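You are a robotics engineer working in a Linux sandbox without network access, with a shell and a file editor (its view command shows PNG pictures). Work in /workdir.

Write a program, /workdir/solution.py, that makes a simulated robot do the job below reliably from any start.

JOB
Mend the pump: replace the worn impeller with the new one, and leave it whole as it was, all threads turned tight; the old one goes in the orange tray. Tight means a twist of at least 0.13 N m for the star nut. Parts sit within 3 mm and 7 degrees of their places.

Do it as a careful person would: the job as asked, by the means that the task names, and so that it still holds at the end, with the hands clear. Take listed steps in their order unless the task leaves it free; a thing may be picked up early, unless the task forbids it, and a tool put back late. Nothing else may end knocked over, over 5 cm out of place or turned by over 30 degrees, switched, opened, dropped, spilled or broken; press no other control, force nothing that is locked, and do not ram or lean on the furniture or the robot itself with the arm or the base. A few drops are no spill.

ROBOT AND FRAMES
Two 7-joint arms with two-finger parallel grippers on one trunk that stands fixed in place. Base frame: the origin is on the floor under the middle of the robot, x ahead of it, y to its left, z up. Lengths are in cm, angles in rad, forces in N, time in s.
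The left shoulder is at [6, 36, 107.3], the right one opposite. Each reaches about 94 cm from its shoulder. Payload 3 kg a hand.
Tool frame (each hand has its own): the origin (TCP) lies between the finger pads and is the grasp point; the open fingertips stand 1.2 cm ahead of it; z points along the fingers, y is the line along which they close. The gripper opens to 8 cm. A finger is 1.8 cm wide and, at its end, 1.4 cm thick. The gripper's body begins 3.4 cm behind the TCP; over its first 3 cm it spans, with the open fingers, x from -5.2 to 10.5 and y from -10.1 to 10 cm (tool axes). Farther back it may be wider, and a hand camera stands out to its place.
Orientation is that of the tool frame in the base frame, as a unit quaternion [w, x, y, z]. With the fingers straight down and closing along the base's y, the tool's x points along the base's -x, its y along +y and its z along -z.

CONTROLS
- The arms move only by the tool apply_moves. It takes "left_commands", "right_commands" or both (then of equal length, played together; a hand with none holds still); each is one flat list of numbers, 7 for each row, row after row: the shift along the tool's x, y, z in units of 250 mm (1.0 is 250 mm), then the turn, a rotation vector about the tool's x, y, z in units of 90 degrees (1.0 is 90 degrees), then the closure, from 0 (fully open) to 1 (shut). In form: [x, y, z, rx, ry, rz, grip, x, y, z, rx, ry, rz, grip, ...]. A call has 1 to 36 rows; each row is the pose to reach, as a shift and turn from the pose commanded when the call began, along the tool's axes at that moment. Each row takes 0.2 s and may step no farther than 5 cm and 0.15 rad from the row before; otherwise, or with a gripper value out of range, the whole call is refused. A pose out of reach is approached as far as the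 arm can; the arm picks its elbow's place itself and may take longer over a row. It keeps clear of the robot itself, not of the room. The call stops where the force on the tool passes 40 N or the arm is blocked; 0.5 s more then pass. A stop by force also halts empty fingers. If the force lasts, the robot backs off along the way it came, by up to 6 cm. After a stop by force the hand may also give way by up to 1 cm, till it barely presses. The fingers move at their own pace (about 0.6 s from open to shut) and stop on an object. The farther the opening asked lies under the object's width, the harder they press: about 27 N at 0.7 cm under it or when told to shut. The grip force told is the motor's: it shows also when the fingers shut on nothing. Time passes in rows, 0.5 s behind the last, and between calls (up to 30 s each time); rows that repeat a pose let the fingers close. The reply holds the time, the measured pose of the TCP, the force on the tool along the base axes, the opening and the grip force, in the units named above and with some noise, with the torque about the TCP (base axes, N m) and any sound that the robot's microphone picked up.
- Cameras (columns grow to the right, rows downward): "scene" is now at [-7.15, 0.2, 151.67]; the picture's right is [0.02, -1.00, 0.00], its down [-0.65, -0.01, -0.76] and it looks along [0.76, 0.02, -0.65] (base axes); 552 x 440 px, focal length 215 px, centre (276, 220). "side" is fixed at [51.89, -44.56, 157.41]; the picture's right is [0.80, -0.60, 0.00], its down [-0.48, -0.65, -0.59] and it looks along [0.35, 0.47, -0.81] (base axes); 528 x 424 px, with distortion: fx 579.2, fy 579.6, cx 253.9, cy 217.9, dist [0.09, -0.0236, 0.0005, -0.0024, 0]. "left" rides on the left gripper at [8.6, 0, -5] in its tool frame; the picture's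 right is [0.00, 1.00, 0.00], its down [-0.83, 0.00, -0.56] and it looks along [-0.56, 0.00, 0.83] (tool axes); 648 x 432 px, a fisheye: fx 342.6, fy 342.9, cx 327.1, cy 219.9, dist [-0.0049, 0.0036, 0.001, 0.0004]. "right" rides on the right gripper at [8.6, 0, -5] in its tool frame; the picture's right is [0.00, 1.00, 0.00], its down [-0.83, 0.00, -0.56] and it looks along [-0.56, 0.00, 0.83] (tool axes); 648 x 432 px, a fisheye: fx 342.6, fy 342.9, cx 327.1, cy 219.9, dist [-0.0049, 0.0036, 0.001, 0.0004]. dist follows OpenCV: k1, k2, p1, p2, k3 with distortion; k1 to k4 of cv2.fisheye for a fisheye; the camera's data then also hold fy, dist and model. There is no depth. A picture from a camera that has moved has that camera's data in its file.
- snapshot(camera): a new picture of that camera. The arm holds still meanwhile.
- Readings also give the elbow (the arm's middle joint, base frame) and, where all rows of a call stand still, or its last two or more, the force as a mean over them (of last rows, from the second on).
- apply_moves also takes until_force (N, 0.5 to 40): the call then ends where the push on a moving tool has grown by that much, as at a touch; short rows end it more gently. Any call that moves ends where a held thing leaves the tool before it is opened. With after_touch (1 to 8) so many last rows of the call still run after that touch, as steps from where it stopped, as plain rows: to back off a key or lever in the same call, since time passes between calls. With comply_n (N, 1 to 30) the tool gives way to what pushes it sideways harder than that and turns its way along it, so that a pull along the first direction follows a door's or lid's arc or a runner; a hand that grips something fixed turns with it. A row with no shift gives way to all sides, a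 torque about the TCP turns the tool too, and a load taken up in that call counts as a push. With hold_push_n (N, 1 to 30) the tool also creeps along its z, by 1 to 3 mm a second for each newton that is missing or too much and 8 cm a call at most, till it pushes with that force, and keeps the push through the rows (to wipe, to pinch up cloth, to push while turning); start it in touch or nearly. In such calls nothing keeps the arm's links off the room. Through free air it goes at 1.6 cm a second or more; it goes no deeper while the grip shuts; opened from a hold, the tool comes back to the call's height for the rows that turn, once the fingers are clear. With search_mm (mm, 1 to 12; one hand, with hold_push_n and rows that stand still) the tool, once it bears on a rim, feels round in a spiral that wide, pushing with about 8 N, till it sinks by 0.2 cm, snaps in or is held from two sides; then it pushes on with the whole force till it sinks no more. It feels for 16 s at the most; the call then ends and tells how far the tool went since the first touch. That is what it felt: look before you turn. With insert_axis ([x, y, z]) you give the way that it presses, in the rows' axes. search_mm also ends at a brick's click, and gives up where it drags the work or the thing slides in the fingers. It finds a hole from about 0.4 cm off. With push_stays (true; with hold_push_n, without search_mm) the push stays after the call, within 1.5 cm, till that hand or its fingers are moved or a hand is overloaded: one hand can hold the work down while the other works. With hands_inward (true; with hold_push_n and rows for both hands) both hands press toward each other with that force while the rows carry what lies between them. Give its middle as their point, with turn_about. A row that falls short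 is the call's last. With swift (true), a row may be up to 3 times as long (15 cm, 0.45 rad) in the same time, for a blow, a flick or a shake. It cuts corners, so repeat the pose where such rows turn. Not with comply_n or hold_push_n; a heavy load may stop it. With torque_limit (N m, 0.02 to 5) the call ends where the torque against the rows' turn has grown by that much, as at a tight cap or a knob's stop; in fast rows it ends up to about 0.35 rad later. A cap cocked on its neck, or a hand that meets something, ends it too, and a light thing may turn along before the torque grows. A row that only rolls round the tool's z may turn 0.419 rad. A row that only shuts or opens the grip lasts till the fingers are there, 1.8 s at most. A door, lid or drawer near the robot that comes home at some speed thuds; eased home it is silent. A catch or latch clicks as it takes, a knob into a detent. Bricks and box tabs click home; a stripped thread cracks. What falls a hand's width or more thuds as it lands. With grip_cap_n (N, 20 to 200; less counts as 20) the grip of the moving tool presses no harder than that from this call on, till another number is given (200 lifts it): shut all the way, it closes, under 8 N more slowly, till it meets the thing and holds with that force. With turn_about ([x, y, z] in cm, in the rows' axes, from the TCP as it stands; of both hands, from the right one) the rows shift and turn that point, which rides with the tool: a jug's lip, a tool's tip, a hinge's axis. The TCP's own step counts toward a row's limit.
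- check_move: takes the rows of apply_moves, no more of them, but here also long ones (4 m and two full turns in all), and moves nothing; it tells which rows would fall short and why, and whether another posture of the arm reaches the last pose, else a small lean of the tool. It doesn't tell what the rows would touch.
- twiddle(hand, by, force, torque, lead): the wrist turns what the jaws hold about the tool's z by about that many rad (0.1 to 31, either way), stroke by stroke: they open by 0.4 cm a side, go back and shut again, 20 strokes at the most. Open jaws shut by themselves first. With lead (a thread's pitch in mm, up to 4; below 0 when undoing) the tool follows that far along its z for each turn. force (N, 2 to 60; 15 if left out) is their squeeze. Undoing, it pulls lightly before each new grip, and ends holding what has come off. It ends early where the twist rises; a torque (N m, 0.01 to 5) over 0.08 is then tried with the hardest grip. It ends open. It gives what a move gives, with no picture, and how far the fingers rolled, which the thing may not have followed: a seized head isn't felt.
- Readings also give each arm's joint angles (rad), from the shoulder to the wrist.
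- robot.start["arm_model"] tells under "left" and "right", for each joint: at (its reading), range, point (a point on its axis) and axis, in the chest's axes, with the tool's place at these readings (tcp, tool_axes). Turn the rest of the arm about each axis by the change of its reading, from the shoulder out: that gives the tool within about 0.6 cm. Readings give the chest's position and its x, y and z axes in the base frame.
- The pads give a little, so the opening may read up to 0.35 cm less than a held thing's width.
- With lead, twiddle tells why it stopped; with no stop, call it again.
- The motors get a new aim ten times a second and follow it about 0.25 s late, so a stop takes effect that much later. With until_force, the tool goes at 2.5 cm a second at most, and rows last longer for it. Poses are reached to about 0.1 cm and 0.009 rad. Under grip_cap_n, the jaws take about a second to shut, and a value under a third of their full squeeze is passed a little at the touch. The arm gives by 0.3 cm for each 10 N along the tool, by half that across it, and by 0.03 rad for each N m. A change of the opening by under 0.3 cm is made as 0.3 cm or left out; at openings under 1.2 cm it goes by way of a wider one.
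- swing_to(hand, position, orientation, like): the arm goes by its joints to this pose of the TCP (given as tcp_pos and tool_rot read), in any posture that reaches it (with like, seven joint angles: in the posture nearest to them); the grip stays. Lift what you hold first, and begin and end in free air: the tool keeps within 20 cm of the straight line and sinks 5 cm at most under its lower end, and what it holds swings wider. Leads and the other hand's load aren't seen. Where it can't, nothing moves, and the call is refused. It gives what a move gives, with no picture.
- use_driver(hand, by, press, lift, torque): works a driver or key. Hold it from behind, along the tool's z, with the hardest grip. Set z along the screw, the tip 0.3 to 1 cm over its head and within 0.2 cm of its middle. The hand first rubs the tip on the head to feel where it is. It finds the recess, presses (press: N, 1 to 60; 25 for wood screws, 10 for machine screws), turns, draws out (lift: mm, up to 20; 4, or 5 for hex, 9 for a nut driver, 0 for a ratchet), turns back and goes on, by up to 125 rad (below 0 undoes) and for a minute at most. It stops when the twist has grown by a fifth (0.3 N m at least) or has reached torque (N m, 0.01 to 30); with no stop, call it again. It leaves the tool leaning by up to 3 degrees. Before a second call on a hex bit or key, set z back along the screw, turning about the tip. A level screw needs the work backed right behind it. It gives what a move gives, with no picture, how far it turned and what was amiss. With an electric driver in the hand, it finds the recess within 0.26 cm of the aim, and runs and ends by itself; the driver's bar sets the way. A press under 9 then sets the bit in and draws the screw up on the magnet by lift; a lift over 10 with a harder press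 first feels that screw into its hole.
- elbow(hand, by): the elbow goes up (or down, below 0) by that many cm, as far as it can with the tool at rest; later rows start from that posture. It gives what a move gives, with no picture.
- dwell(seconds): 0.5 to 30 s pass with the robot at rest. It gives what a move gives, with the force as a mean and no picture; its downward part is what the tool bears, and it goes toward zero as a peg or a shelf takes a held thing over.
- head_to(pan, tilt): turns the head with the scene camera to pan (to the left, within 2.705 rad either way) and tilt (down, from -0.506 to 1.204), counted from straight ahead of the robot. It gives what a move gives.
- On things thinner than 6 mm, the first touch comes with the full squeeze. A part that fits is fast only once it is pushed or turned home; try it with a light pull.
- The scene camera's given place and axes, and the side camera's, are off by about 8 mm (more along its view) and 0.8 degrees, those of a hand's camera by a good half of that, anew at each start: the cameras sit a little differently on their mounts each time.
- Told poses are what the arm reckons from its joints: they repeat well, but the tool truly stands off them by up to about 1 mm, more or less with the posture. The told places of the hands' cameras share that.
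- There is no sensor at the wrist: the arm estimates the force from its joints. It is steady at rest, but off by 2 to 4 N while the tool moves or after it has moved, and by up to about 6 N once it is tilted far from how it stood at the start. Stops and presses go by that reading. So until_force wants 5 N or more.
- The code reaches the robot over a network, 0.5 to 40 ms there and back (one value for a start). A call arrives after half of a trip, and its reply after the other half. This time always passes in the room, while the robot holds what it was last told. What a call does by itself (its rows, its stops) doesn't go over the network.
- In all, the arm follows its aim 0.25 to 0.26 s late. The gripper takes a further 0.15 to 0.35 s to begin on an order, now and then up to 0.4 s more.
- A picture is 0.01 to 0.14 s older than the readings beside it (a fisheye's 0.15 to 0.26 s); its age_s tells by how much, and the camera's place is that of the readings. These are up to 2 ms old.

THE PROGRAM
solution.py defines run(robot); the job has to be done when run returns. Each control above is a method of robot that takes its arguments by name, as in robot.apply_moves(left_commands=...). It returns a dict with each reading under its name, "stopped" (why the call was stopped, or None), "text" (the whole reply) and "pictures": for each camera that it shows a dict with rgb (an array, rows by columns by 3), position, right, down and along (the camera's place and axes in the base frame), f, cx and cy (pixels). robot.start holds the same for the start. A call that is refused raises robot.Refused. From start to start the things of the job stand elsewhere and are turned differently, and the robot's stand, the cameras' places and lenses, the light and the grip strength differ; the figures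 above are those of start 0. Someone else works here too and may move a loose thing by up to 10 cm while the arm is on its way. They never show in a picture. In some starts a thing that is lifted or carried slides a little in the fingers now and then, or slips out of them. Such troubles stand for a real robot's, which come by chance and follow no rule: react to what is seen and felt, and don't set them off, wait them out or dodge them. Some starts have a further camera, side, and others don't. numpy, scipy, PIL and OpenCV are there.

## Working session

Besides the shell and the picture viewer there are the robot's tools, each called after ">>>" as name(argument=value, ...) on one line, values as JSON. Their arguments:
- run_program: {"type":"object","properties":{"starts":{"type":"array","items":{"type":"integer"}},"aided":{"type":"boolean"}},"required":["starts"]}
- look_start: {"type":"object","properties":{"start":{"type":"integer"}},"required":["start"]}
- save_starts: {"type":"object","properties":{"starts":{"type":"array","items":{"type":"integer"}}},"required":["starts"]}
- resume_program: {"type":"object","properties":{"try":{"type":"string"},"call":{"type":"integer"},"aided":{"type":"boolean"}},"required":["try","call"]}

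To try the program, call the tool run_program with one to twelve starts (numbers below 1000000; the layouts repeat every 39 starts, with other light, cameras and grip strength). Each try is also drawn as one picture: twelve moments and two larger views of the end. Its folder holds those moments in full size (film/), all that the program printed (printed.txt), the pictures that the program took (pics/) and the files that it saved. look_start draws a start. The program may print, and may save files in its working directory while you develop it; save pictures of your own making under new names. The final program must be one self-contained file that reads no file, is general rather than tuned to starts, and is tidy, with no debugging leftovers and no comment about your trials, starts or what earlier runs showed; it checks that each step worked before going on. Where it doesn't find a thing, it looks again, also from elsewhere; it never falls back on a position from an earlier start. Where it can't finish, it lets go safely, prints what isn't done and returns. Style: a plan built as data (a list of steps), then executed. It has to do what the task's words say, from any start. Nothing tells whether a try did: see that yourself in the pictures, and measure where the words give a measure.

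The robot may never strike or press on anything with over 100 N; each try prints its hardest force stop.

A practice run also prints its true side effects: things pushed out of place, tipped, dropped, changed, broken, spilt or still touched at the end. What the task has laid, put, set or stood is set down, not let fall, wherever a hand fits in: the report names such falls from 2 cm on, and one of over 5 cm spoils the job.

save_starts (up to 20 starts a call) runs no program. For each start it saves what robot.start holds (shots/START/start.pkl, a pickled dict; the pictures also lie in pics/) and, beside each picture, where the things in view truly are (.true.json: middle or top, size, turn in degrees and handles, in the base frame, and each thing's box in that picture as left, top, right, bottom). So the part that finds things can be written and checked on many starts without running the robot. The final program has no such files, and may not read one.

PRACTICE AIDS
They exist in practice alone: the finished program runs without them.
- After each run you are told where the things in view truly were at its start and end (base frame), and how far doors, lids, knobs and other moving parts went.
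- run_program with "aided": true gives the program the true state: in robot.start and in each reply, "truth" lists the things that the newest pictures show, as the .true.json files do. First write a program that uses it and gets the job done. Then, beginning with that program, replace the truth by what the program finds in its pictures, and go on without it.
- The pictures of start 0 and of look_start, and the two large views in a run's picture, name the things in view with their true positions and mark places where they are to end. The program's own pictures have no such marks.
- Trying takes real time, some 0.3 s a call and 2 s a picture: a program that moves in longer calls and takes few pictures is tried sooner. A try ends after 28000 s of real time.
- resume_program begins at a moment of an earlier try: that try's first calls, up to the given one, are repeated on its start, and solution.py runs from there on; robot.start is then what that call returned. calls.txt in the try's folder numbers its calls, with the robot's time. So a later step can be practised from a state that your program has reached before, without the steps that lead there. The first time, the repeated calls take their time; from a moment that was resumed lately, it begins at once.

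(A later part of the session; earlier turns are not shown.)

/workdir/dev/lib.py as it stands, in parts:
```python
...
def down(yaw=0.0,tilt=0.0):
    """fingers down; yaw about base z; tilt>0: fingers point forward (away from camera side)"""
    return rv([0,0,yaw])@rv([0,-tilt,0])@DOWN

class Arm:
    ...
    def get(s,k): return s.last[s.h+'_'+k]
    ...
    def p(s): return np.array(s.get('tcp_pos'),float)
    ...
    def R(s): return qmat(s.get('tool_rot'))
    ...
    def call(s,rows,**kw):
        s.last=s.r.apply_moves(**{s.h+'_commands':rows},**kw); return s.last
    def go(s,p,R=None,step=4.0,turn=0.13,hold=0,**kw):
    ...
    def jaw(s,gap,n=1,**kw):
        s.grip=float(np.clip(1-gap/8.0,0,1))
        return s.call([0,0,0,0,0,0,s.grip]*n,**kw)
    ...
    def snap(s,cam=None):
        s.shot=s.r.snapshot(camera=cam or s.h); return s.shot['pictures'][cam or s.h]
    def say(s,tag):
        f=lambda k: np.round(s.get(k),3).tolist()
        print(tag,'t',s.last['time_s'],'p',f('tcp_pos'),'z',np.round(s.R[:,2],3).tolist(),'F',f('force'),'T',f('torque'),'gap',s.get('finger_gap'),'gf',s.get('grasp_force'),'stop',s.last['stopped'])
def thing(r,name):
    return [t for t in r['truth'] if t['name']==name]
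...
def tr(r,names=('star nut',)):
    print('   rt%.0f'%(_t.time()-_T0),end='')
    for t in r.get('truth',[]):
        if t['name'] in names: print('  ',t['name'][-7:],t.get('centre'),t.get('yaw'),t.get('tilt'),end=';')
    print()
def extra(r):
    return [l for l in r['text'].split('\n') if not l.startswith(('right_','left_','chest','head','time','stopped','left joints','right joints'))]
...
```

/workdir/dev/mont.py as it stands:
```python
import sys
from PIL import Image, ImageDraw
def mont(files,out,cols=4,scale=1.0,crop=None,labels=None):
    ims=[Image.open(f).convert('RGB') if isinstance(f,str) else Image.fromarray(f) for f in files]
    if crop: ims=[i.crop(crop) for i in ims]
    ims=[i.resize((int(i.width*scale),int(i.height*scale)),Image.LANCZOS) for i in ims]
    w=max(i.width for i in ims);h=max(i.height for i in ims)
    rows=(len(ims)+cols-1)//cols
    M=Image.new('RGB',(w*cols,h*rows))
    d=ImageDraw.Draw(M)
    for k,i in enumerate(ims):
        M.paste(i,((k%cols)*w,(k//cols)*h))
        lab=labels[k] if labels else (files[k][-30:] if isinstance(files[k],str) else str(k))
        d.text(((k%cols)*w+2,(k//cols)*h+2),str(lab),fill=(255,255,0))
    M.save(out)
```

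View /workdir/dev/v.png

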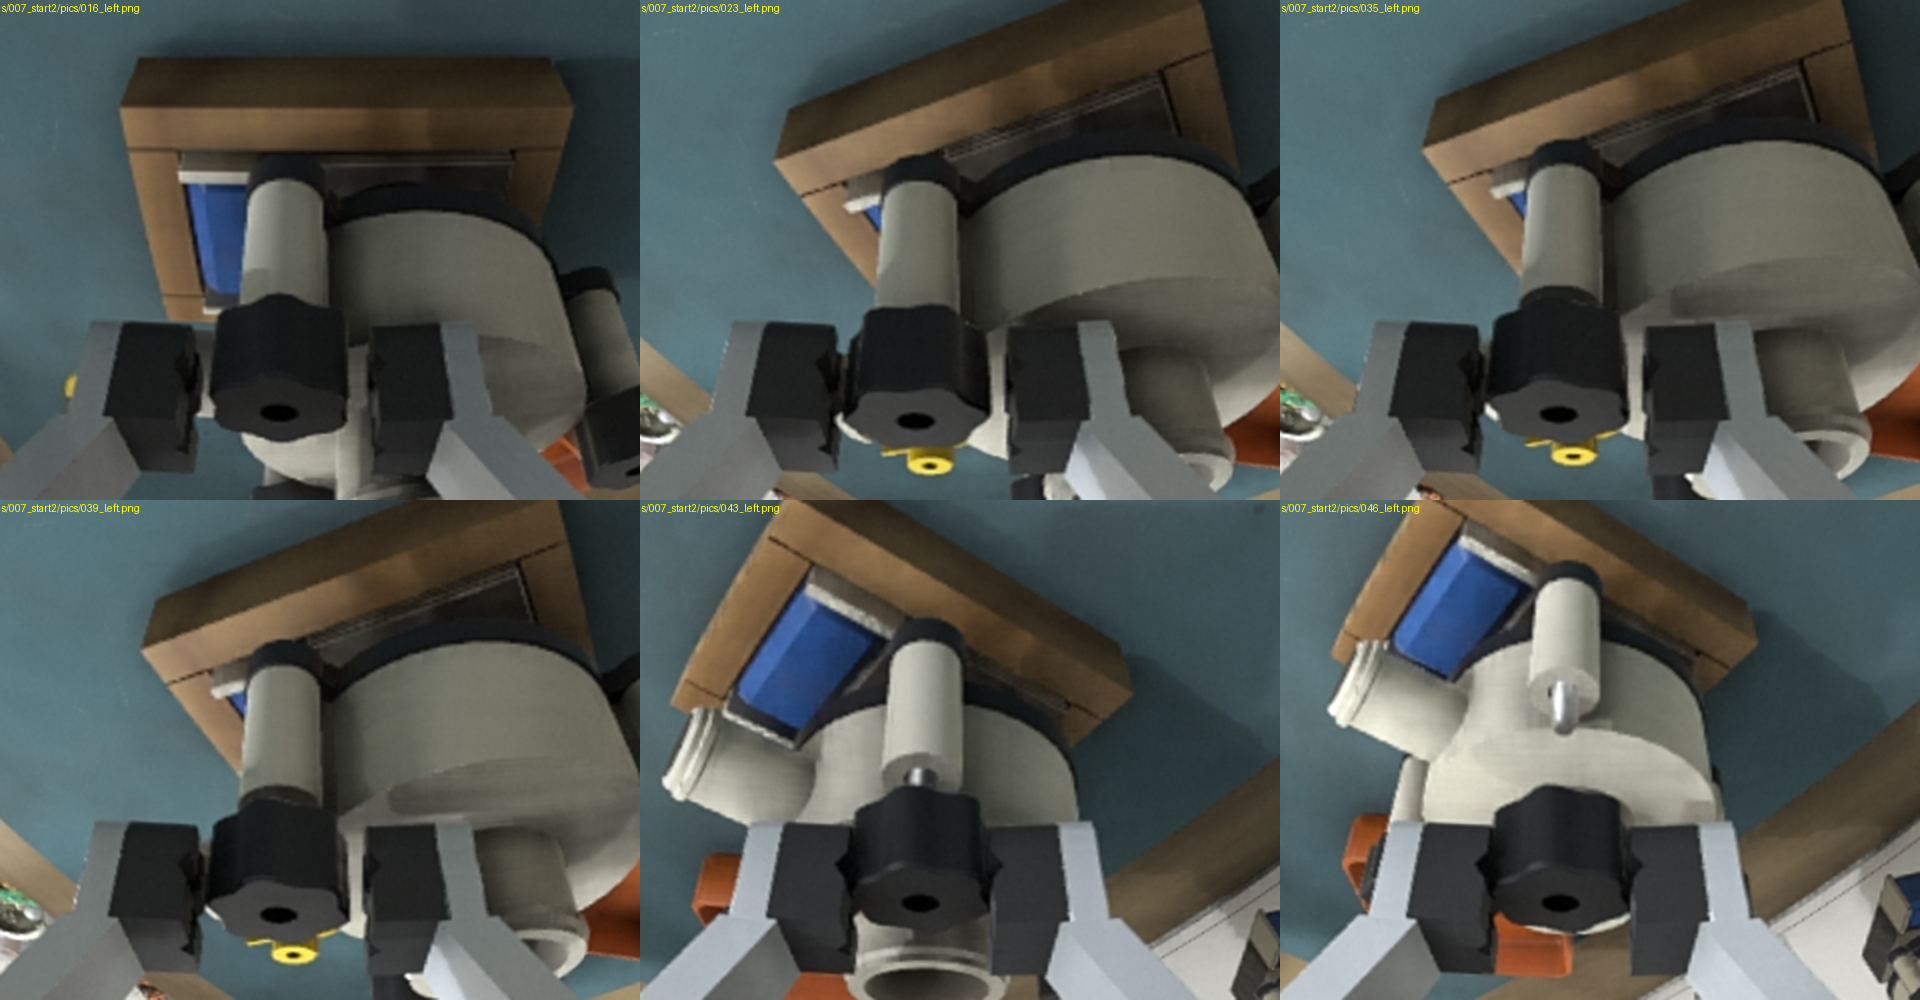

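```bash
cd /workdir; cat > dev/e4.py <<'E'
d=math.radians
def strokes(L,sweep,nrow,n,G,O,griprows=True,**kw):
    ax=L.R.T@np.array([0,0,1.])
    def row(a,g): return [0,0,0]+list(map(float,ax*a/(np.pi/2)))+[g]
    if abs(ax[2])>0.995: ax=np.array([0,0,-1.])
    rows=[]
    for s in range(n):
        if griprows: rows+=row(0,G)
        for k in range(1,nrow+1): rows+=row(sweep*k/nrow,G)
        if griprows: rows+=row(sweep,O)
        for k in range(nrow-1,-1,-1): rows+=row(sweep*k/nrow,O)
    L.grip=O
    return L.call(rows,**kw)
def park(L,xy,h,R):
    L.go([L.p[0],L.p[1],90],step=2); L.go([xy[0],xy[1],88],R); L.go([xy[0],xy[1],75.1+h+0.6],R,hold=1)
    L.go([xy[0],xy[1],75.1+h-0.5],R,step=0.25,until_force=5); L.say('down'); L.jaw(L.get('finger_gap')+1.0); L.go(L.p+[0,0,12])
def run(robot):
    L=Arm(robot,'left')
    c=np.array([82.,11.]); G=1-1.2/8; O=1-2.45/8
    N=('star nut','drain pump motor')
    n=np.array([c[0]-2.409,c[1]+3.44,83.85])
    L.grip=O
    L.go([n[0],n[1],88],down(d(-115)))
    L.go([n[0],n[1],85.5],down(d(-115)),hold=1);L.go(n,down(d(-115)),step=1,hold=1); L.say('at'); L.snap()
    strokes(L,d(119.8),5,1,G,O); L.say('A0'); tr(L.last,N)
    for nrow,n_,gr,sw in ((2,3,True,True),(3,3,True,True),(5,3,False,False),(5,3,False,True),(2,3,False,True),(5,3,True,False),(5,3,True,False)):
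        L.go(n+[0,0,0.2],down(d(-115)))
        t0=L.last['time_s']
        try:
            strokes(L,d(119.8),nrow,n_,G,O,gr,**({'swift':True} if sw else {})); print('A',nrow,gr,sw,'dt',L.last['time_s']-t0); tr(L.last,N)
        except robot.Refused as e: print('refused',nrow,str(e)[:300])
    for i in range(4):
        t=[t for t in thing(L.last,'star nut') if t['centre'][1]>13][0]
        if t['centre'][2]>83.55 and i>0: break
        strokes(L,d(119.8),5,3,G,O); tr(L.last,N)
    L.go(n+[0,0,0.5],down(d(-55))); L.jaw(0); L.go(L.p+[0,0,1],step=0.5); L.say('pull'); tr(L.last,N)
    park(L,c+[-10,18],1.45,down(0))
    # far nut
    n=np.array([c[0]+4.2,c[1],84.05]); t=d(22)
    L.grip=O
    L.go([n[0]-3,n[1],92],down(d(-17),t));L.go([n[0],n[1],87],down(d(-17),t),hold=1); L.snap(); L.go(n,down(d(-17),t),step=1,hold=1,until_force=6); L.say('atC');L.snap(); L.snap('side')
    L.go(n,down(d(-58),t),hold=1);L.go(n,down(d(-58),t),hold=1); L.say('atC'); L.snap()
    for i in range(14):
        t0=L.last['time_s']
        if i<2: strokes(L,d(85),10,1,G,O)
        elif i<5: strokes(L,d(85),6,2,G,O,swift=True)
        else: strokes(L,d(85),4,3,G,O,swift=True)
        L.say('C%d dt %.1f'%(i,L.last['time_s']-t0)); tr(L.last,N)
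        z=[t for t in thing(L.last,'star nut') if t['centre'][0]>85][0]['centre'][2]
        if i>=11 and z>83.55: break
        if i%2: L.go(n+[0,0,z-83.1],down(d(-58),t))
    L.go(n+[0,0,0.5],down(d(-17),t)); L.jaw(0); L.go(L.p+[0,0,1],step=0.5); L.say('pull'); tr(L.last,N); L.snap()
    park(L,c+[-10,22.5],1.55,down(0,t))
    n=np.array([c[0]-2.409,c[1]-3.44,83.85]); L.grip=O
    L.go([n[0],n[1],90],down(d(-5)))
    L.go([n[0],n[1],85.5],down(d(-5)),hold=1);L.go(n,down(d(-5)),step=1,hold=1); L.say('atB'); L.snap()
    for i in range(7):
        strokes(L,d(119.8) if i<6 else d(60),5 if i<6 else 3,3,G,O); tr(L.last,N)
        if i%2: L.go(n+[0,0,0.08*i],down(d(-5)))
    L.go(n+[0,0,0.5],down(d(55))); L.jaw(0); L.go(L.p+[0,0,1],step=0.5); L.say('pull'); tr(L.last,N)
    park(L,c+[-10,27],1.45,down(0))
    L.jaw(8); L.go([c[0]-1,c[1],90],down(0)); L.snap(); tr(L.shot,N)
E
cat dev/lib.py dev/e4.py > solution.py
```

```text
(no output)
```

>>> run_program(starts=[12], aided=true)

```text
start 12: the program crashed; ended at 97 s after 40 calls; force stops 1, the hardest at 47 N; side effects: pump body was pushed out of place; picture: runs/008_start12/film.png
truly, at the start (base frame, cm): new impeller middle [71.5, -1.2, 76.1], turned 100.0 degrees; pump housing middle [81.5, 11.0, 82.0], turned -90.0 degrees; star nut middle [86.2, 11.0, 83.1], turned -90.0 degrees; star nut middle [79.6, 14.4, 83.1], turned -90.0 degrees; star nut middle [79.6, 7.5, 83.1], turned -90.0 degrees; pump scrap top [87.1, -4.4, 75.5], turned 10.0 degrees; drain pump motor middle [82.1, 11.0, 79.2], turned -90.0 degrees; pump job board middle [79.5, 11.0, 75.5], turned -90.0 degrees
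truly, at the end (base frame, cm): new impeller middle [71.5, -1.2, 76.1], turned 100.0 degrees; pump housing middle [72.1, 28.9, 82.0], turned -21.0 degrees; star nut middle [73.8, 33.3, 83.1], turned -21.0 degrees; star nut middle [68.2, 28.4, 83.6], turned -102.0 degrees; star nut middle [74.6, 25.9, 83.1], turned -21.0 degrees; pump scrap top [87.1, -4.4, 75.5], turned 10.0 degrees; pump job board middle [79.5, 11.0, 75.5], turned -90.0 degrees; orange tray middle [87.1, -4.4, 76.3], turned 10.0 degrees; drain pump motor middle [72.3, 29.4, 79.2], turned -21.0 degrees; drain pump leaflet middle [113.3, 1.8, 87.3], turned -94.0 degrees
  rt62   tar nut [86.2, 11.0, 83.1] -90.0 0;   tar nut [79.6, 14.4, 83.2] -175.0 0;   tar nut [79.6, 7.6, 83.1] -90.0 0;   p motor [82.1, 11.0, 79.2] -90.0 0;
refused 2 row 1 steps farther than a row can; nothing moved
A 5 True False dt 10.700000000000003
   rt93   tar nut [86.2, 11.0, 83.1] -90.0 0;   tar nut [79.6, 14.4, 83.3] -174.0 0;   tar nut [79.6, 7.6, 83.1] -90.0 0;   p motor [82.1, 11.0, 79.2] -90.0 0;
A 5 True False dt 10.299999999999997
   rt109   tar nut [86.2, 11.0, 83.1] -90.0 0;   tar nut [79.6, 14.4, 83.4] -174.0 0;   tar nut [79.6, 7.6, 83.1] -90.0 0;   p motor [82.1, 11.0, 79.2] -90.0 0;
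   rt127   tar nut [86.2, 11.0, 83.1] -90.0 0;   tar nut [79.6, 14.4, 83.5] -174.0 0;   tar nut [79.6, 7.6, 83.1] -90.0 0;   p motor [82.1, 11.0, 79.2] -90.0 0;
   rt146   tar nut [86.2, 11.0, 83.1] -90.0 0;   tar nut [79.6, 14.4, 83.6] -173.0 0;   tar nut [79.6, 7.6, 83.1] -90.0 0;   p motor [82.1, 11.0, 79.2] -90.0 0;
pull t 75.9 p [79.59, 14.38, 84.86] z [-0.003, -0.005, -1.0] F [1.4, -2.6, -10.3] T [0.35, 0.03, 0.0] gap 1.98 gf 44.1 stop None
   rt154   tar nut [86.2, 11.0, 83.5] -90.0 0;   tar nut [79.6, 14.4, 84.0] -172.0 0;   tar nut [79.6, 7.5, 83.5] -90.0 0;   p motor [82.1, 11.0, 79.6] -90.0 0;
down t 81.4 p [72.39, 28.51, 86.46] z [0.01, -0.004, -1.0] F [-0.9, 0.2, -5.6] T [0.11, -0.18, 0.0] gap 1.95 gf 44.3 stop stopped in row 3 (left hand): the force on the tool changed by as much as was asked; the commanded pose now lies on the row's line, as far along as the tool got
atC t 88.6 p [86.21, 10.92, 84.08] z [0.359, -0.107, -0.927] F [-0.5, 0.3, 0.6] T [0.09, -0.08, 0.15] gap 2.43 gf 0.1 stop None
atC t 91.6 p [86.18, 10.94, 83.99] z [0.199, -0.318, -0.927] F [-0.8, 0.0, -0.1] T [0.13, -0.15, 0.17] gap 2.43 gf 0.1 stop None
C0 dt 5.7 t 97.3 p [86.19, 10.94, 83.94] z [0.198, -0.319, -0.927] F [-0.6, 0.0, -0.6] T [0.04, -0.14, 0.3] gap 2.43 gf 0.1 stop None
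   rt195   tar nut [68.2, 28.4, 83.6] -102.0 0;   tar nut [74.6, 25.9, 83.1] -21.0 0;   p motor [72.3, 29.4, 79.2] -21.0 0;
Traceback (most recent call last):
  File "solution.py", line 112, in run
    z=[t for t in thing(L.last,'star nut') if t['centre'][0]>85][0]['centre'][2]
      ~~~~~~~~~~~~~~~~~~~~~~~~~~~~~~~~~~~~~~~~~~~~~~~~~~~~~~~~~~^^^
IndexError: list index out of range
```

```bash
cd /workdir; head -14 runs/008_start12/printed.txt | cut -c1-250; cat runs/008_start12/calls.txt | tr '\n' ';'
```

```text
at t 5.8 p [79.59, 14.44, 83.88] z [0.004, 0.0, -1.0] F [-0.4, 0.0, 0.3] T [0.22, -0.07, 0.08] gap 2.43 gf 0.0 stop None
A0 t 10.0 p [79.55, 14.45, 83.78] z [-0.004, -0.0, -1.0] F [-0.3, -0.3, -0.4] T [0.27, 0.08, -0.03] gap 2.5 gf 0.1 stop None
   rt21   tar nut [86.2, 11.0, 83.1] -90.0 0;   tar nut [79.6, 14.4, 83.1] 30.0 0;   tar nut [79.6, 7.5, 83.1] -90.0 0;   p motor [82.1, 11.0, 79.2] -90.0 0;
refused 2 row 2 steps farther than a row can; nothing moved
refused 3 row 2 steps farther than a row can; nothing moved
A 5 False False dt 6.600000000000001
   rt45   tar nut [86.2, 11.0, 83.1] -90.0 0;   tar nut [79.6, 14.4, 83.2] -50.0 0;   tar nut [79.6, 7.6, 83.1] -90.0 0;   p motor [82.1, 11.0, 79.2] -90.0 0;
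A 5 False True dt 6.5
   rt62   tar nut [86.2, 11.0, 83.1] -90.0 0;   tar nut [79.6, 14.4, 83.2] -175.0 0;   tar nut [79.6, 7.6, 83.1] -90.0 0;   p motor [82.1, 11.0, 79.2] -90.0 0;
refused 2 row 1 steps farther than a row can; nothing moved
A 5 True False dt 10.700000000000003
   rt93   tar nut [86.2, 11.0, 83.1] -90.0 0;   tar nut [79.6, 14.4, 83.3] -174.0 0;   tar nut [79.6, 7.6, 83.1] -90.0 0;   p motor [82.1, 11.0, 79.2] -90.0 0;
A 5 True False dt 10.299999999999997
   rt109   tar nut [86.2, 11.0, 83.1] -90.0 0;   tar nut [79.6, 14.4, 83.4] -174.0 0;   tar nut [79.6, 7.6, 83.1] -90.0 0;   p motor [82.1, 11.0, 79.2] -90.0 0;
1 3.8 s apply_moves;2 4.7 s apply_moves;3 5.8 s apply_moves;4 5.9 s snapshot;5 10.0 s apply_moves;6 10.7 s apply_moves;7 11.5 s apply_moves;8 12.2 s apply_moves;9 18.8 s apply_moves;10 19.5 s apply_moves;11 26.0 s apply_moves;12 26.8 s apply_moves;13 27.5 s apply_moves;14 38.2 s apply_moves;15 39.0 s apply_moves;16 49.3 s apply_moves;17 60.2 s apply_moves;18 71.4 s apply_moves;19 73.8 s apply_moves;20 74.9 s apply_moves;21 75.9 s apply_moves;22 77.1 s apply_moves;23 79.3 s apply_moves;24 80.3 s apply_moves;25 81.4 s apply_moves;26 82.5 s apply_moves;27 83.6 s apply_moves;28 85.5 s apply_moves;29 86.7 s apply_moves;30 86.7 s snapshot;31 88.6 s apply_moves;32 88.6 s snapshot;33 88.7 s snapshot;34 90.6 s apply_moves;35 91.6 s apply_moves;36 91.6 s snapshot;37 97.3 s apply_moves;
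```

```bash
cd /workdir; python3 - <<'E'
s=open('dev/e4.py').read()
a=s.index("    L.go([n[0],n[1],88],down(d(-115)))"); b=s.index("    L.go(n+[0,0,0.5],down(d(-55)))")
s=s[:a]+"""    L.go(n+[0,0,0.45],down(d(-115)))
    strokes(L,d(119.8),5,2,G,O); tr(L.last,N)
"""+s[b:]
s=s.replace("if i>=11 and z>83.55: break","if i>=11: break")
s=s.replace("L.say('pull'); tr(L.last,N)\n    park(L,c+[-10,18]","L.say('pull'); tr(L.last,N); assert L.get('force')[2]>-4\n    park(L,c+[-10,18]")
s=s.replace("tr(L.last,N); L.snap()\n    park(L,c+[-10,22.5]","tr(L.last,N); L.snap(); assert L.get('force')[2]>-4\n    park(L,c+[-10,22.5]")
s=s.replace("tr(L.last,N)\n    park(L,c+[-10,27]","tr(L.last,N); assert L.get('force')[2]>-4\n    park(L,c+[-10,27]")
s=s.replace("strokes(L,d(119.8) if i<6 else d(60),5 if i<6 else 3,3,G,O)","strokes(L,d(119.8),5,3 if i<6 else 2,G,O)")
open('dev/e4b.py','w').write(s)
E
cat dev/lib.py dev/e4b.py > solution.py
```

```text
(no output)
```

>>> resume_program(try="008_start12", call=18, aided=true)

```text
start 12: the program ran to its end; ended at 309 s after 73 calls; force stops 0; side effects: none; picture: runs/009_start12/film.png
truly, at the start (base frame, cm): new impeller middle [71.5, -1.2, 76.1], turned 100.0 degrees; pump housing middle [81.5, 11.0, 82.0], turned -90.0 degrees; star nut middle [86.2, 11.0, 83.1], turned -90.0 degrees; star nut middle [79.6, 14.4, 83.1], turned -90.0 degrees; star nut middle [79.6, 7.5, 83.1], turned -90.0 degrees; pump scrap top [87.1, -4.4, 75.5], turned 10.0 degrees; drain pump motor middle [82.1, 11.0, 79.2], turned -90.0 degrees; pump job board middle [79.5, 11.0, 75.5], turned -90.0 degrees
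truly, at the end (base frame, cm): new impeller middle [71.5, -1.2, 76.1], turned 100.0 degrees; pump housing middle [81.5, 11.0, 82.0], turned -90.0 degrees; impeller keeper middle [82.0, 11.0, 82.4], turned -90.0 degrees; star nut middle [72.1, 33.6, 75.8], turned -144.0 degrees; star nut middle [72.1, 29.0, 75.8], turned 147.0 degrees; star nut middle [72.0, 37.9, 75.8], turned 61.0 degrees; pump scrap top [87.1, -4.4, 75.5], turned 10.0 degrees; drain pump motor middle [82.0, 11.0, 79.2], turned -90.0 degrees; pump job board middle [79.5, 11.0, 75.5], turned -90.0 degrees; orange tray middle [87.1, -4.4, 76.3], turned 10.0 degrees; drain pump leaflet middle [113.3, 1.8, 87.3], turned -94.0 degrees
 -0.318, -0.927] F [-0.6, 1.0, 0.8] T [0.09, -0.18, 0.31] gap 2.46 gf 0.0 stop None
   rt480   tar nut [86.3, 11.0, 83.6] -160.0 0;   tar nut [72.1, 29.0, 75.8] 147.0 0;   tar nut [79.6, 7.6, 83.1] -90.0 0;   p motor [82.1, 11.0, 79.2] -90.0 0;
pull t 206.5 p [86.22, 10.98, 85.47] z [0.352, -0.105, -0.93] F [-1.3, 0.1, -0.1] T [0.11, -0.09, 0.28] gap 1.92 gf 43.8 stop None
   rt486   tar nut [86.3, 11.0, 84.5] -160.0 0;   tar nut [72.1, 29.0, 75.8] 147.0 0;   tar nut [79.6, 7.6, 83.1] -90.0 0;   p motor [82.1, 11.0, 79.2] -90.0 0;
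down t 212.1 p [72.05, 33.57, 77.03] z [0.377, 0.002, -0.926] F [0.0, -0.3, -0.5] T [0.35, -0.03, 0.03] gap 1.92 gf 44.0 stop stopped in row 3 (left hand): the force on the tool changed by as much as was asked; the commanded pose now lies on the row's line, as far along as the tool got
atB t 218.6 p [79.59, 7.55, 83.82] z [0.002, -0.002, -1.0] F [-1.2, 0.5, -0.1] T [0.19, -0.15, 0.2] gap 2.43 gf 0.0 stop None
   rt525   tar nut [72.1, 29.0, 75.8] 147.0 0;   tar nut [79.6, 7.5, 83.2] -88.0 0;   p motor [82.1, 11.0, 79.2] -90.0 0;
   rt564   tar nut [72.1, 29.0, 75.8] 147.0 0;   tar nut [79.6, 7.5, 83.3] -90.0 0;   p motor [82.1, 10.9, 79.2] -90.0 0;
   rt597   tar nut [72.1, 29.0, 75.8] 147.0 0;   tar nut [79.6, 7.5, 83.3] -89.0 0;   p motor [82.1, 11.0, 79.2] -90.0 0;
   rt640   tar nut [72.1, 29.0, 75.8] 147.0 0;   tar nut [79.6, 7.5, 83.4] -95.0 0;   p motor [82.1, 11.0, 79.2] -90.0 0;
   rt678   tar nut [72.1, 29.0, 75.8] 147.0 0;   tar nut [79.6, 7.5, 83.5] -95.0 0;   p motor [82.0, 11.0, 79.2] -90.0 0;
   rt712   tar nut [72.1, 29.0, 75.8] 147.0 0;   tar nut [79.6, 7.5, 83.6] -96.0 0;   p motor [82.0, 11.0, 79.2] -90.0 0;
   rt735   tar nut [72.1, 29.0, 75.8] 147.0 0;   tar nut [79.5, 7.5, 83.6] 147.0 0;   p motor [82.0, 11.0, 79.2] -90.0 0;
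pull t 297.0 p [79.56, 7.51, 85.43] z [0.002, 0.001, -1.0] F [-0.6, -0.4, -1.0] T [0.27, 0.01, 0.34] gap 1.98 gf 44.1 stop None
   rt747   tar nut [72.1, 29.0, 75.8] 147.0 0;   tar nut [79.5, 7.5, 84.6] 145.0 0;   p motor [82.0, 11.0, 79.2] -90.0 0;
down t 303.1 p [72.01, 37.99, 76.69] z [-0.004, -0.002, -1.0] F [0.3, 0.7, 0.5] T [0.09, -0.04, 0.27] gap 1.98 gf 44.2 stop stopped in row 4 (left hand): the force on the tool changed by as much as was asked; the commanded pose now lies on the row's line, as far along as the tool got
   rt769   tar nut [72.1, 33.6, 75.8] -144.0 0;   tar nut [72.1, 29.0, 75.8] 147.0 0;   tar nut [72.0, 37.9, 75.8] 61.0 0;   p motor [82.0, 11.0, 79.2] -90.0 0;
```

```bash
cd /workdir; head -36 runs/009_start12/printed.txt | cut -c1-190 | sed 's/tar nut \[72.1, 29.*p motor/motor/'; tail -3 runs/009_start12/calls.txt;  python3 -c "
import sys,glob; sys.path.insert(0,'dev')
from mont import mont
f=sorted(glob.glob('runs/009_start12/pics/*.png'))
print(f)
f=[x for x in f if '/000' not in x]
mont(f[-6:],'dev/v.png',3,1.0)
"
```

```text
   rt180   tar nut [86.2, 11.0, 83.1] -90.0 0;   tar nut [79.6, 14.4, 83.6] 76.0 0;   tar nut [79.6, 7.6, 83.1] -90.0 0;   p motor [82.1, 11.0, 79.2] -90.0 0;
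pull t 83.7 p [79.64, 14.49, 85.31] z [0.004, -0.002, -1.0] F [-1.1, 0.1, -1.6] T [0.24, -0.07, -0.02] gap 1.98 gf 43.9 stop None
   rt185   tar nut [86.2, 11.0, 83.1] -90.0 0;   tar nut [79.7, 14.5, 84.6] 78.0 0;   tar nut [79.6, 7.6, 83.1] -90.0 0;   p motor [82.1, 11.0, 79.2] -90.0 0;
down t 89.8 p [72.06, 28.96, 76.54] z [-0.002, -0.004, -1.0] F [-1.0, 0.4, -0.2] T [0.12, -0.21, 0.19] gap 1.92 gf 44.2 stop stopped in row 5 (left hand): the force on the tool changed by as
atC t 96.7 p [86.22, 11.04, 84.08] z [0.365, -0.108, -0.925] F [-1.0, 0.1, 0.6] T [0.31, -0.1, 0.1] gap 2.43 gf 0.1 stop None
atC t 99.7 p [86.16, 10.97, 84.13] z [0.203, -0.318, -0.926] F [1.9, 0.1, 0.8] T [0.08, -0.03, 0.15] gap 2.43 gf 0.1 stop None
C0 dt 5.9 t 105.6 p [86.19, 10.82, 84.12] z [0.203, -0.323, -0.924] F [0.3, -2.6, 1.2] T [0.26, -0.07, 0.24] gap 2.43 gf 0.5 stop None
   rt233   tar nut [86.2, 11.1, 83.2] -6.0 1;   motor [82.1, 11.0, 79.2] -90.0 1;
C1 dt 5.8 t 111.4 p [86.23, 10.96, 84.1] z [0.195, -0.319, -0.928] F [-0.1, 0.3, 3.3] T [0.08, 0.32, 0.06] gap 2.5 gf 1.1 stop None
   rt253   tar nut [86.2, 11.0, 83.1] 78.0 0;   motor [82.1, 11.0, 79.2] -90.0 0;
C2 dt 7.5 t 119.7 p [86.19, 10.86, 84.1] z [0.205, -0.322, -0.924] F [1.4, -2.5, 0.4] T [0.07, -0.06, 0.2] gap 2.43 gf 0.0 stop None
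   rt281   tar nut [86.2, 11.1, 83.2] -114.0 1;   motor [82.1, 11.0, 79.2] -90.0 1;
C3 dt 7.9 t 127.6 p [86.14, 11.0, 84.15] z [0.208, -0.317, -0.925] F [-0.6, -1.4, 3.3] T [0.37, -0.07, 0.27] gap 2.43 gf 0.7 stop None
   rt307   tar nut [86.2, 11.0, 83.2] 62.0 0;   motor [82.1, 11.0, 79.2] -90.0 0;
C4 dt 7.8 t 136.2 p [86.22, 10.97, 84.07] z [0.193, -0.32, -0.928] F [1.2, -1.8, 1.3] T [0.12, -0.22, 0.36] gap 2.5 gf 0.7 stop None
   rt330   tar nut [86.2, 11.0, 83.2] -129.0 0;   motor [82.1, 11.0, 79.2] -90.0 0;
C5 dt 9.2 t 145.4 p [86.21, 10.96, 84.09] z [0.193, -0.319, -0.928] F [0.3, -1.3, 1.5] T [0.12, 0.06, 0.17] gap 2.5 gf 0.2 stop None
   rt353   tar nut [86.2, 11.0, 83.3] 125.0 0;   motor [82.1, 11.0, 79.2] -90.0 0;
C6 dt 9.4 t 155.6 p [86.16, 11.02, 84.16] z [0.199, -0.318, -0.927] F [-0.4, -0.8, 0.7] T [0.2, -0.08, 0.22] gap 2.5 gf 0.1 stop None
   rt374   tar nut [86.2, 11.0, 83.4] 19.0 0;   motor [82.1, 11.0, 79.2] -90.0 0;
C7 dt 9.4 t 165.0 p [86.17, 11.11, 84.14] z [0.196, -0.316, -0.928] F [-0.7, 0.1, -0.1] T [0.2, -0.02, 0.16] gap 2.46 gf 0.0 stop None
   rt395   tar nut [86.2, 11.0, 83.4] -88.0 0;   motor [82.1, 11.0, 79.2] -90.0 0;
C8 dt 8.9 t 174.6 p [86.17, 10.93, 84.29] z [0.206, -0.319, -0.925] F [-0.1, -0.8, -0.4] T [0.29, 0.03, 0.1] gap 2.46 gf 0.0 stop None
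   rt419   tar nut [86.2, 11.0, 83.5] 163.0 0;   motor [82.1, 11.0, 79.2] -90.0 0;
C9 dt 9.0 t 183.6 p [86.21, 10.87, 84.4] z [0.203, -0.321, -0.925] F [0.3, -0.3, -1.5] T [0.12, 0.01, 0.2] gap 2.46 gf 0.0 stop None
   rt443   tar nut [86.2, 11.0, 83.5] 59.0 0;   motor [82.1, 11.0, 79.2] -90.0 0;
C10 dt 9.3 t 193.6 p [86.22, 11.05, 84.39] z [0.198, -0.32, -0.927] F [-0.6, 0.0, -0.8] T [0.02, 0.11, 0.21] gap 2.46 gf 0.1 stop None
   rt466   tar nut [86.2, 11.0, 83.6] -49.0 0;   motor [82.1, 11.0, 79.2] -90.0 0;
C11 dt 9.1 t 202.7 p [86.21, 11.05, 84.45] z [0.199, -0.318, -0.927] F [-0.6, 1.0, 0.8] T [0.09, -0.18, 0.31] gap 2.46 gf 0.0 stop None
   rt480   tar nut [86.3, 11.0, 83.6] -160.0 0;   motor [82.1, 11.0, 79.2] -90.0 0;
pull t 206.5 p [86.22, 10.98, 85.47] z [0.352, -0.105, -0.93] F [-1.3, 0.1, -0.1] T [0.11, -0.09, 0.28] gap 1.92 gf 43.8 stop None
   rt486   tar nut [86.3, 11.0, 84.5] -160.0 0;   motor [82.1, 11.0, 79.2] -90.0 0;
down t 212.1 p [72.05, 33.57, 77.03] z [0.377, 0.002, -0.926] F [0.0, -0.3, -0.5] T [0.35, -0.03, 0.03] gap 1.92 gf 44.0 stop stopped in row 3 (left hand): the force on the tool changed by a
atB t 218.6 p [79.59, 7.55, 83.82] z [0.002, -0.002, -1.0] F [-1.2, 0.5, -0.1] T [0.19, -0.15, 0.2] gap 2.43 gf 0.0 stop None
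   rt525   motor [82.1, 11.0, 79.2] -90.0 0;
   rt564   motor [82.1, 10.9, 79.2] -90.0 0;
89 306.9 s apply_moves
90 309.0 s apply_moves
91 309.0 s snapshot
['runs/009_start12/pics/044_left.png', 'runs/009_start12/pics/047_left.png', 'runs/009_start12/pics/048_side.png', 'runs/009_start12/pics/051_left.png', 'runs/009_start12/pics/083_left.png', 'runs/009_start12/pics/094_left.png', 'runs/009_start12/pics/121_left.png']
```

View /workdir/dev/v.png

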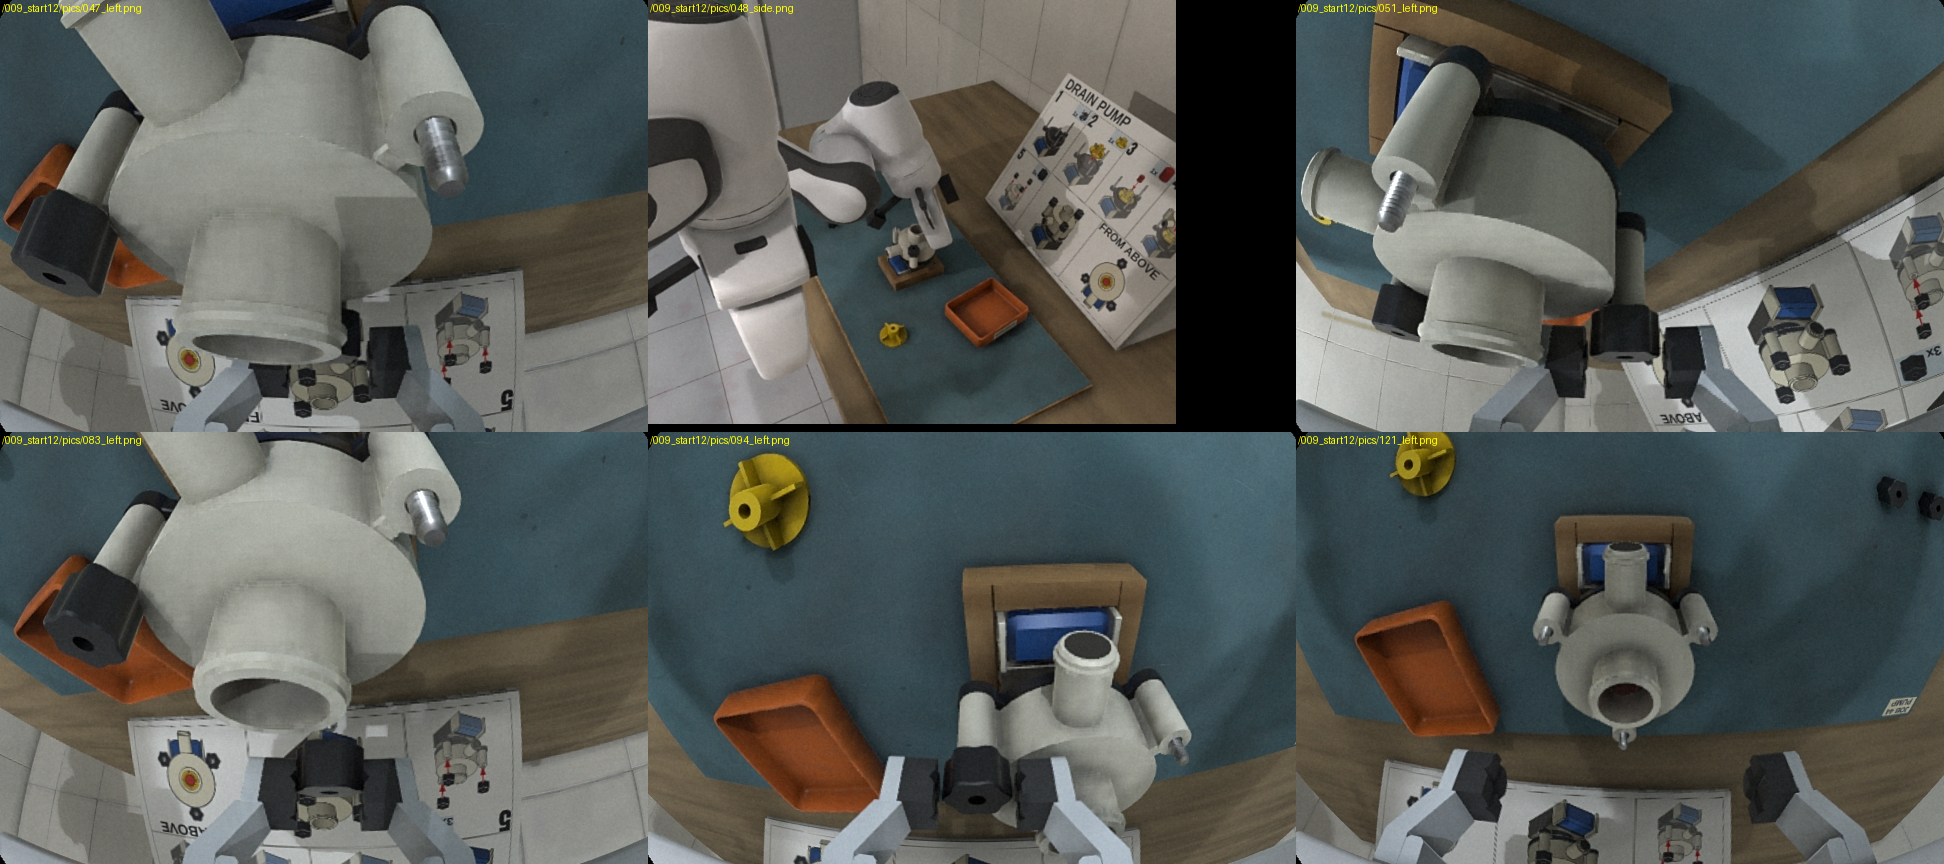

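```bash
cd /workdir; cat > dev/e5.py <<'E'
d=math.radians
def park(L,xy,h,R,up=90):
    L.go([L.p[0],L.p[1],up],step=2); L.go([xy[0],xy[1],up-2],R); L.go([xy[0],xy[1],75.1+h+0.6],R,hold=1)
    L.go([xy[0],xy[1],75.1+h-0.5],R,step=0.25,until_force=5); L.say('down'); L.snap(); L.jaw(L.get('finger_gap')+1.0); L.go(L.p+[0,0,12])
def run(robot):
    L=Arm(robot,'left')
    c=np.array([82.02,11.])
    N=('pump housing','drain pump motor','impeller keeper','worn impeller')
    L.grip=0.5
    L.go([c[0],c[1],86.5],down(0),hold=1); L.go([c[0],c[1],83.8],down(0),step=1,hold=1); L.say('at'); L.jaw(0); L.say('grip'); L.snap(); tr(L.shot,N)
    L.go(L.p+[0,0,1],step=0.25); L.say('up1'); tr(L.last,N)
    L.go(L.p+[0,0,4],step=0.5); L.say('up5'); L.snap(); tr(L.shot,N)
    park(L,c+[0,20],4.1,down(0))
    L.jaw(8)
    for y in (0,-90,-180):
        L.go([c[0]-0.5,c[1],88],down(d(y))); L.snap()
    L.go([c[0]-3,c[1],85],down(0,0.4)); L.snap()
    print(L.shot['truth'])
    L.grip=1-2.4/8
    L.go([c[0],c[1],86],down(0),hold=1); L.go([c[0],c[1],83.15],down(0),step=1,hold=1); L.snap(); L.jaw(0); L.say('grip'); 
    for i in range(4):
        L.go(L.p+[0,0,0.25],step=0.1); L.say('pull'); print(extra(L.last)); tr(L.last,N)
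    L.snap()
E
cat dev/lib.py dev/e5.py > solution.py
```

```text
(no output)
```

>>> resume_program(try="009_start12", call=91, aided=true)

```text
start 12: the program ran to its end; ended at 292 s after 32 calls; force stops 1, the hardest at 40 N; side effects: pump body tipped; pump body on the floor; pump lid on the floor; pump impeller worn on the floor; pump knob2 on the floor; pump body was pushed out of place; picture: runs/010_start12/film.png
truly, at the start (base frame, cm): new impeller middle [71.5, -1.2, 76.1], turned 100.0 degrees; pump housing middle [81.5, 11.0, 82.0], turned -90.0 degrees; star nut middle [86.2, 11.0, 83.1], turned -90.0 degrees; star nut middle [79.6, 14.4, 83.1], turned -90.0 degrees; star nut middle [79.6, 7.5, 83.1], turned -90.0 degrees; pump scrap top [87.1, -4.4, 75.5], turned 10.0 degrees; drain pump motor middle [82.1, 11.0, 79.2], turned -90.0 degrees; pump job board middle [79.5, 11.0, 75.5], turned -90.0 degrees
truly, at the end (base frame, cm): new impeller middle [70.7, -0.5, 76.1], turned 100.0 degrees; pump housing middle [24.0, 20.8, 5.0], turned 122.0 degrees; star nut middle [71.5, 34.2, 75.8], turned -146.0 degrees; star nut middle [71.4, 29.6, 75.8], turned 132.0 degrees; star nut middle [24.5, 23.7, 2.3], turned -113.0 degrees; pump scrap top [86.3, -3.8, 75.5], turned 10.0 degrees; pump job board middle [78.7, 11.7, 75.5], turned -90.0 degrees; orange tray middle [86.3, -3.8, 76.3], turned 10.0 degrees; drain pump leaflet middle [113.3, 1.8, 87.3], turned -94.0 degrees
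   rt463   housing [24.0, 20.8, 5.0] 122.0 67;
up5 t 262.7 p [82.12, 11.0, 88.9] z [0.008, 0.002, -1.0] F [0.5, 0.9, -0.5] T [0.11, 0.01, 0.08] gap 0.0 gf 34.2 stop None
   rt467   housing [24.0, 20.8, 5.0] 122.0 67;
down t 268.0 p [82.0, 31.02, 78.65] z [-0.006, -0.0, -1.0] F [0.4, 0.8, -0.4] T [-0.07, 0.16, 0.11] gap 0.0 gf 33.7 stop None
[{'name': 'new impeller', 'centre': [70.7, -0.5, 76.1], 'size': [4.4, 4.4, 2.0], 'yaw': 100.0, 'tilt': 0, 'foot_top_z': [75.1, 77.1]}, {'name': 'pump housing', 'centre': [24.0, 20.8, 5.0], 'size': [8.2, 10.6, 4.7], 'yaw': 122.0, 'tilt': 67, 'foot_top_z': [0.3, 9.6]}, {'name': 'star nut', 'centre': [71.5, 34.2, 75.8], 'size': [2.1, 2.0, 1.4], 'yaw': -146.0, 'tilt': 0, 'foot_top_z': [75.1, 76.5]}, {'name': 'star nut', 'centre': [71.4, 29.6, 75.8], 'size': [2.1, 2.0, 1.4], 'yaw': 132.0, 'tilt': 0, 'foot_top_z': [75.1, 76.5]}, {'name': 'star nut', 'centre': [24.5, 23.7, 2.3], 'size': [2.1, 2.0, 1.4], 'yaw': -113.0, 'tilt': 67, 'foot_top_z': [0.7, 3.8]}, {'name': 'pump scrap', 'top': [86.3, -3.8, 75.5], 'size': [10.4, 8.4], 'yaw': 10.0}, {'name': 'pump job board', 'centre': [78.7, 11.7, 75.5], 'size': [66.0, 30.0, 3.1], 'yaw': -90.0, 'tilt': 0, 'foot_top_z': [74.0, 77.1]}, {'name': 'orange tray', 'centre': [86.3, -3.8, 76.3], 'size': [11.0, 9.0, 2.5], 'yaw': 10.0, 'tilt': 0, 'foot_top_z': [75.1, 77.6]}, {'name': 'drain pump leaflet', 'centre': [113.3, 1.8, 87.3], 'size': [42.0, 19.3, 26.5], 'yaw': -94.0, 'tilt': 0, 'foot_top_z': [74.0, 100.5]}]
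grip t 287.0 p [80.46, 10.98, 86.72] z [0.15, 0.188, -0.971] F [-0.6, 1.0, 1.4] T [-0.03, -0.15, -0.06] gap 0.0 gf 30.3 stop None
pull t 288.1 p [80.47, 10.97, 86.94] z [0.15, 0.188, -0.971] F [-0.6, 0.9, 0.8] T [-0.04, -0.2, -0.07] gap 0.0 gf 30.7 stop None
['stops so far: 1, the hardest at 40 N']
   rt501   housing [24.0, 20.8, 5.0] 122.0 67;
pull t 289.2 p [80.39, 11.05, 87.19] z [0.15, 0.188, -0.971] F [-0.7, 0.3, 0.6] T [-0.06, -0.13, -0.04] gap 0.0 gf 30.0 stop None
['stops so far: 1, the hardest at 40 N']
   rt502   housing [24.0, 20.8, 5.0] 122.0 67;
pull t 290.4 p [80.39, 11.09, 87.51] z [0.15, 0.188, -0.971] F [-0.4, 0.4, -0.1] T [0.08, -0.04, 0.07] gap 0.0 gf 30.2 stop None
['stops so far: 1, the hardest at 40 N']
   rt503   housing [24.0, 20.8, 5.0] 122.0 67;
pull t 291.5 p [80.44, 11.08, 87.69] z [0.15, 0.188, -0.971] F [-0.5, 0.4, -0.5] T [0.13, -0.01, 0.03] gap 0.0 gf 30.5 stop None
['stops so far: 1, the hardest at 40 N']
   rt504   housing [24.0, 20.8, 5.0] 122.0 67;
```

```bash
cd /workdir; paste runs/009_start12/calls.txt runs/010_start12/calls.txt | awk '{print $1,$2,$4,"|",$6,$8}' | head -95 | column -c 200; head -5 runs/010_start12/printed.txt | cut -c1-250
```

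```text
at t 258.0 p [82.06, 10.98, 83.82] z [0.008, 0.002, -1.0] F [-1.0, 0.0, 0.3] T [0.13, 0.01, 0.11] gap 3.94 gf 0.0 stop None
grip t 259.2 p [82.06, 10.98, 83.82] z [0.006, 0.002, -1.0] F [-0.7, -0.1, 0.2] T [0.13, -0.01, 0.14] gap 0.0 gf 33.7 stop None
   rt462   housing [24.0, 20.8, 5.0] 122.0 67;
up1 t 260.5 p [82.05, 11.01, 84.82] z [0.006, 0.002, -1.0] F [-0.9, -0.6, -0.8] T [0.21, -0.05, 0.14] gap 0.0 gf 34.1 stop None
   rt463   housing [24.0, 20.8, 5.0] 122.0 67;bash: column: command not found
```

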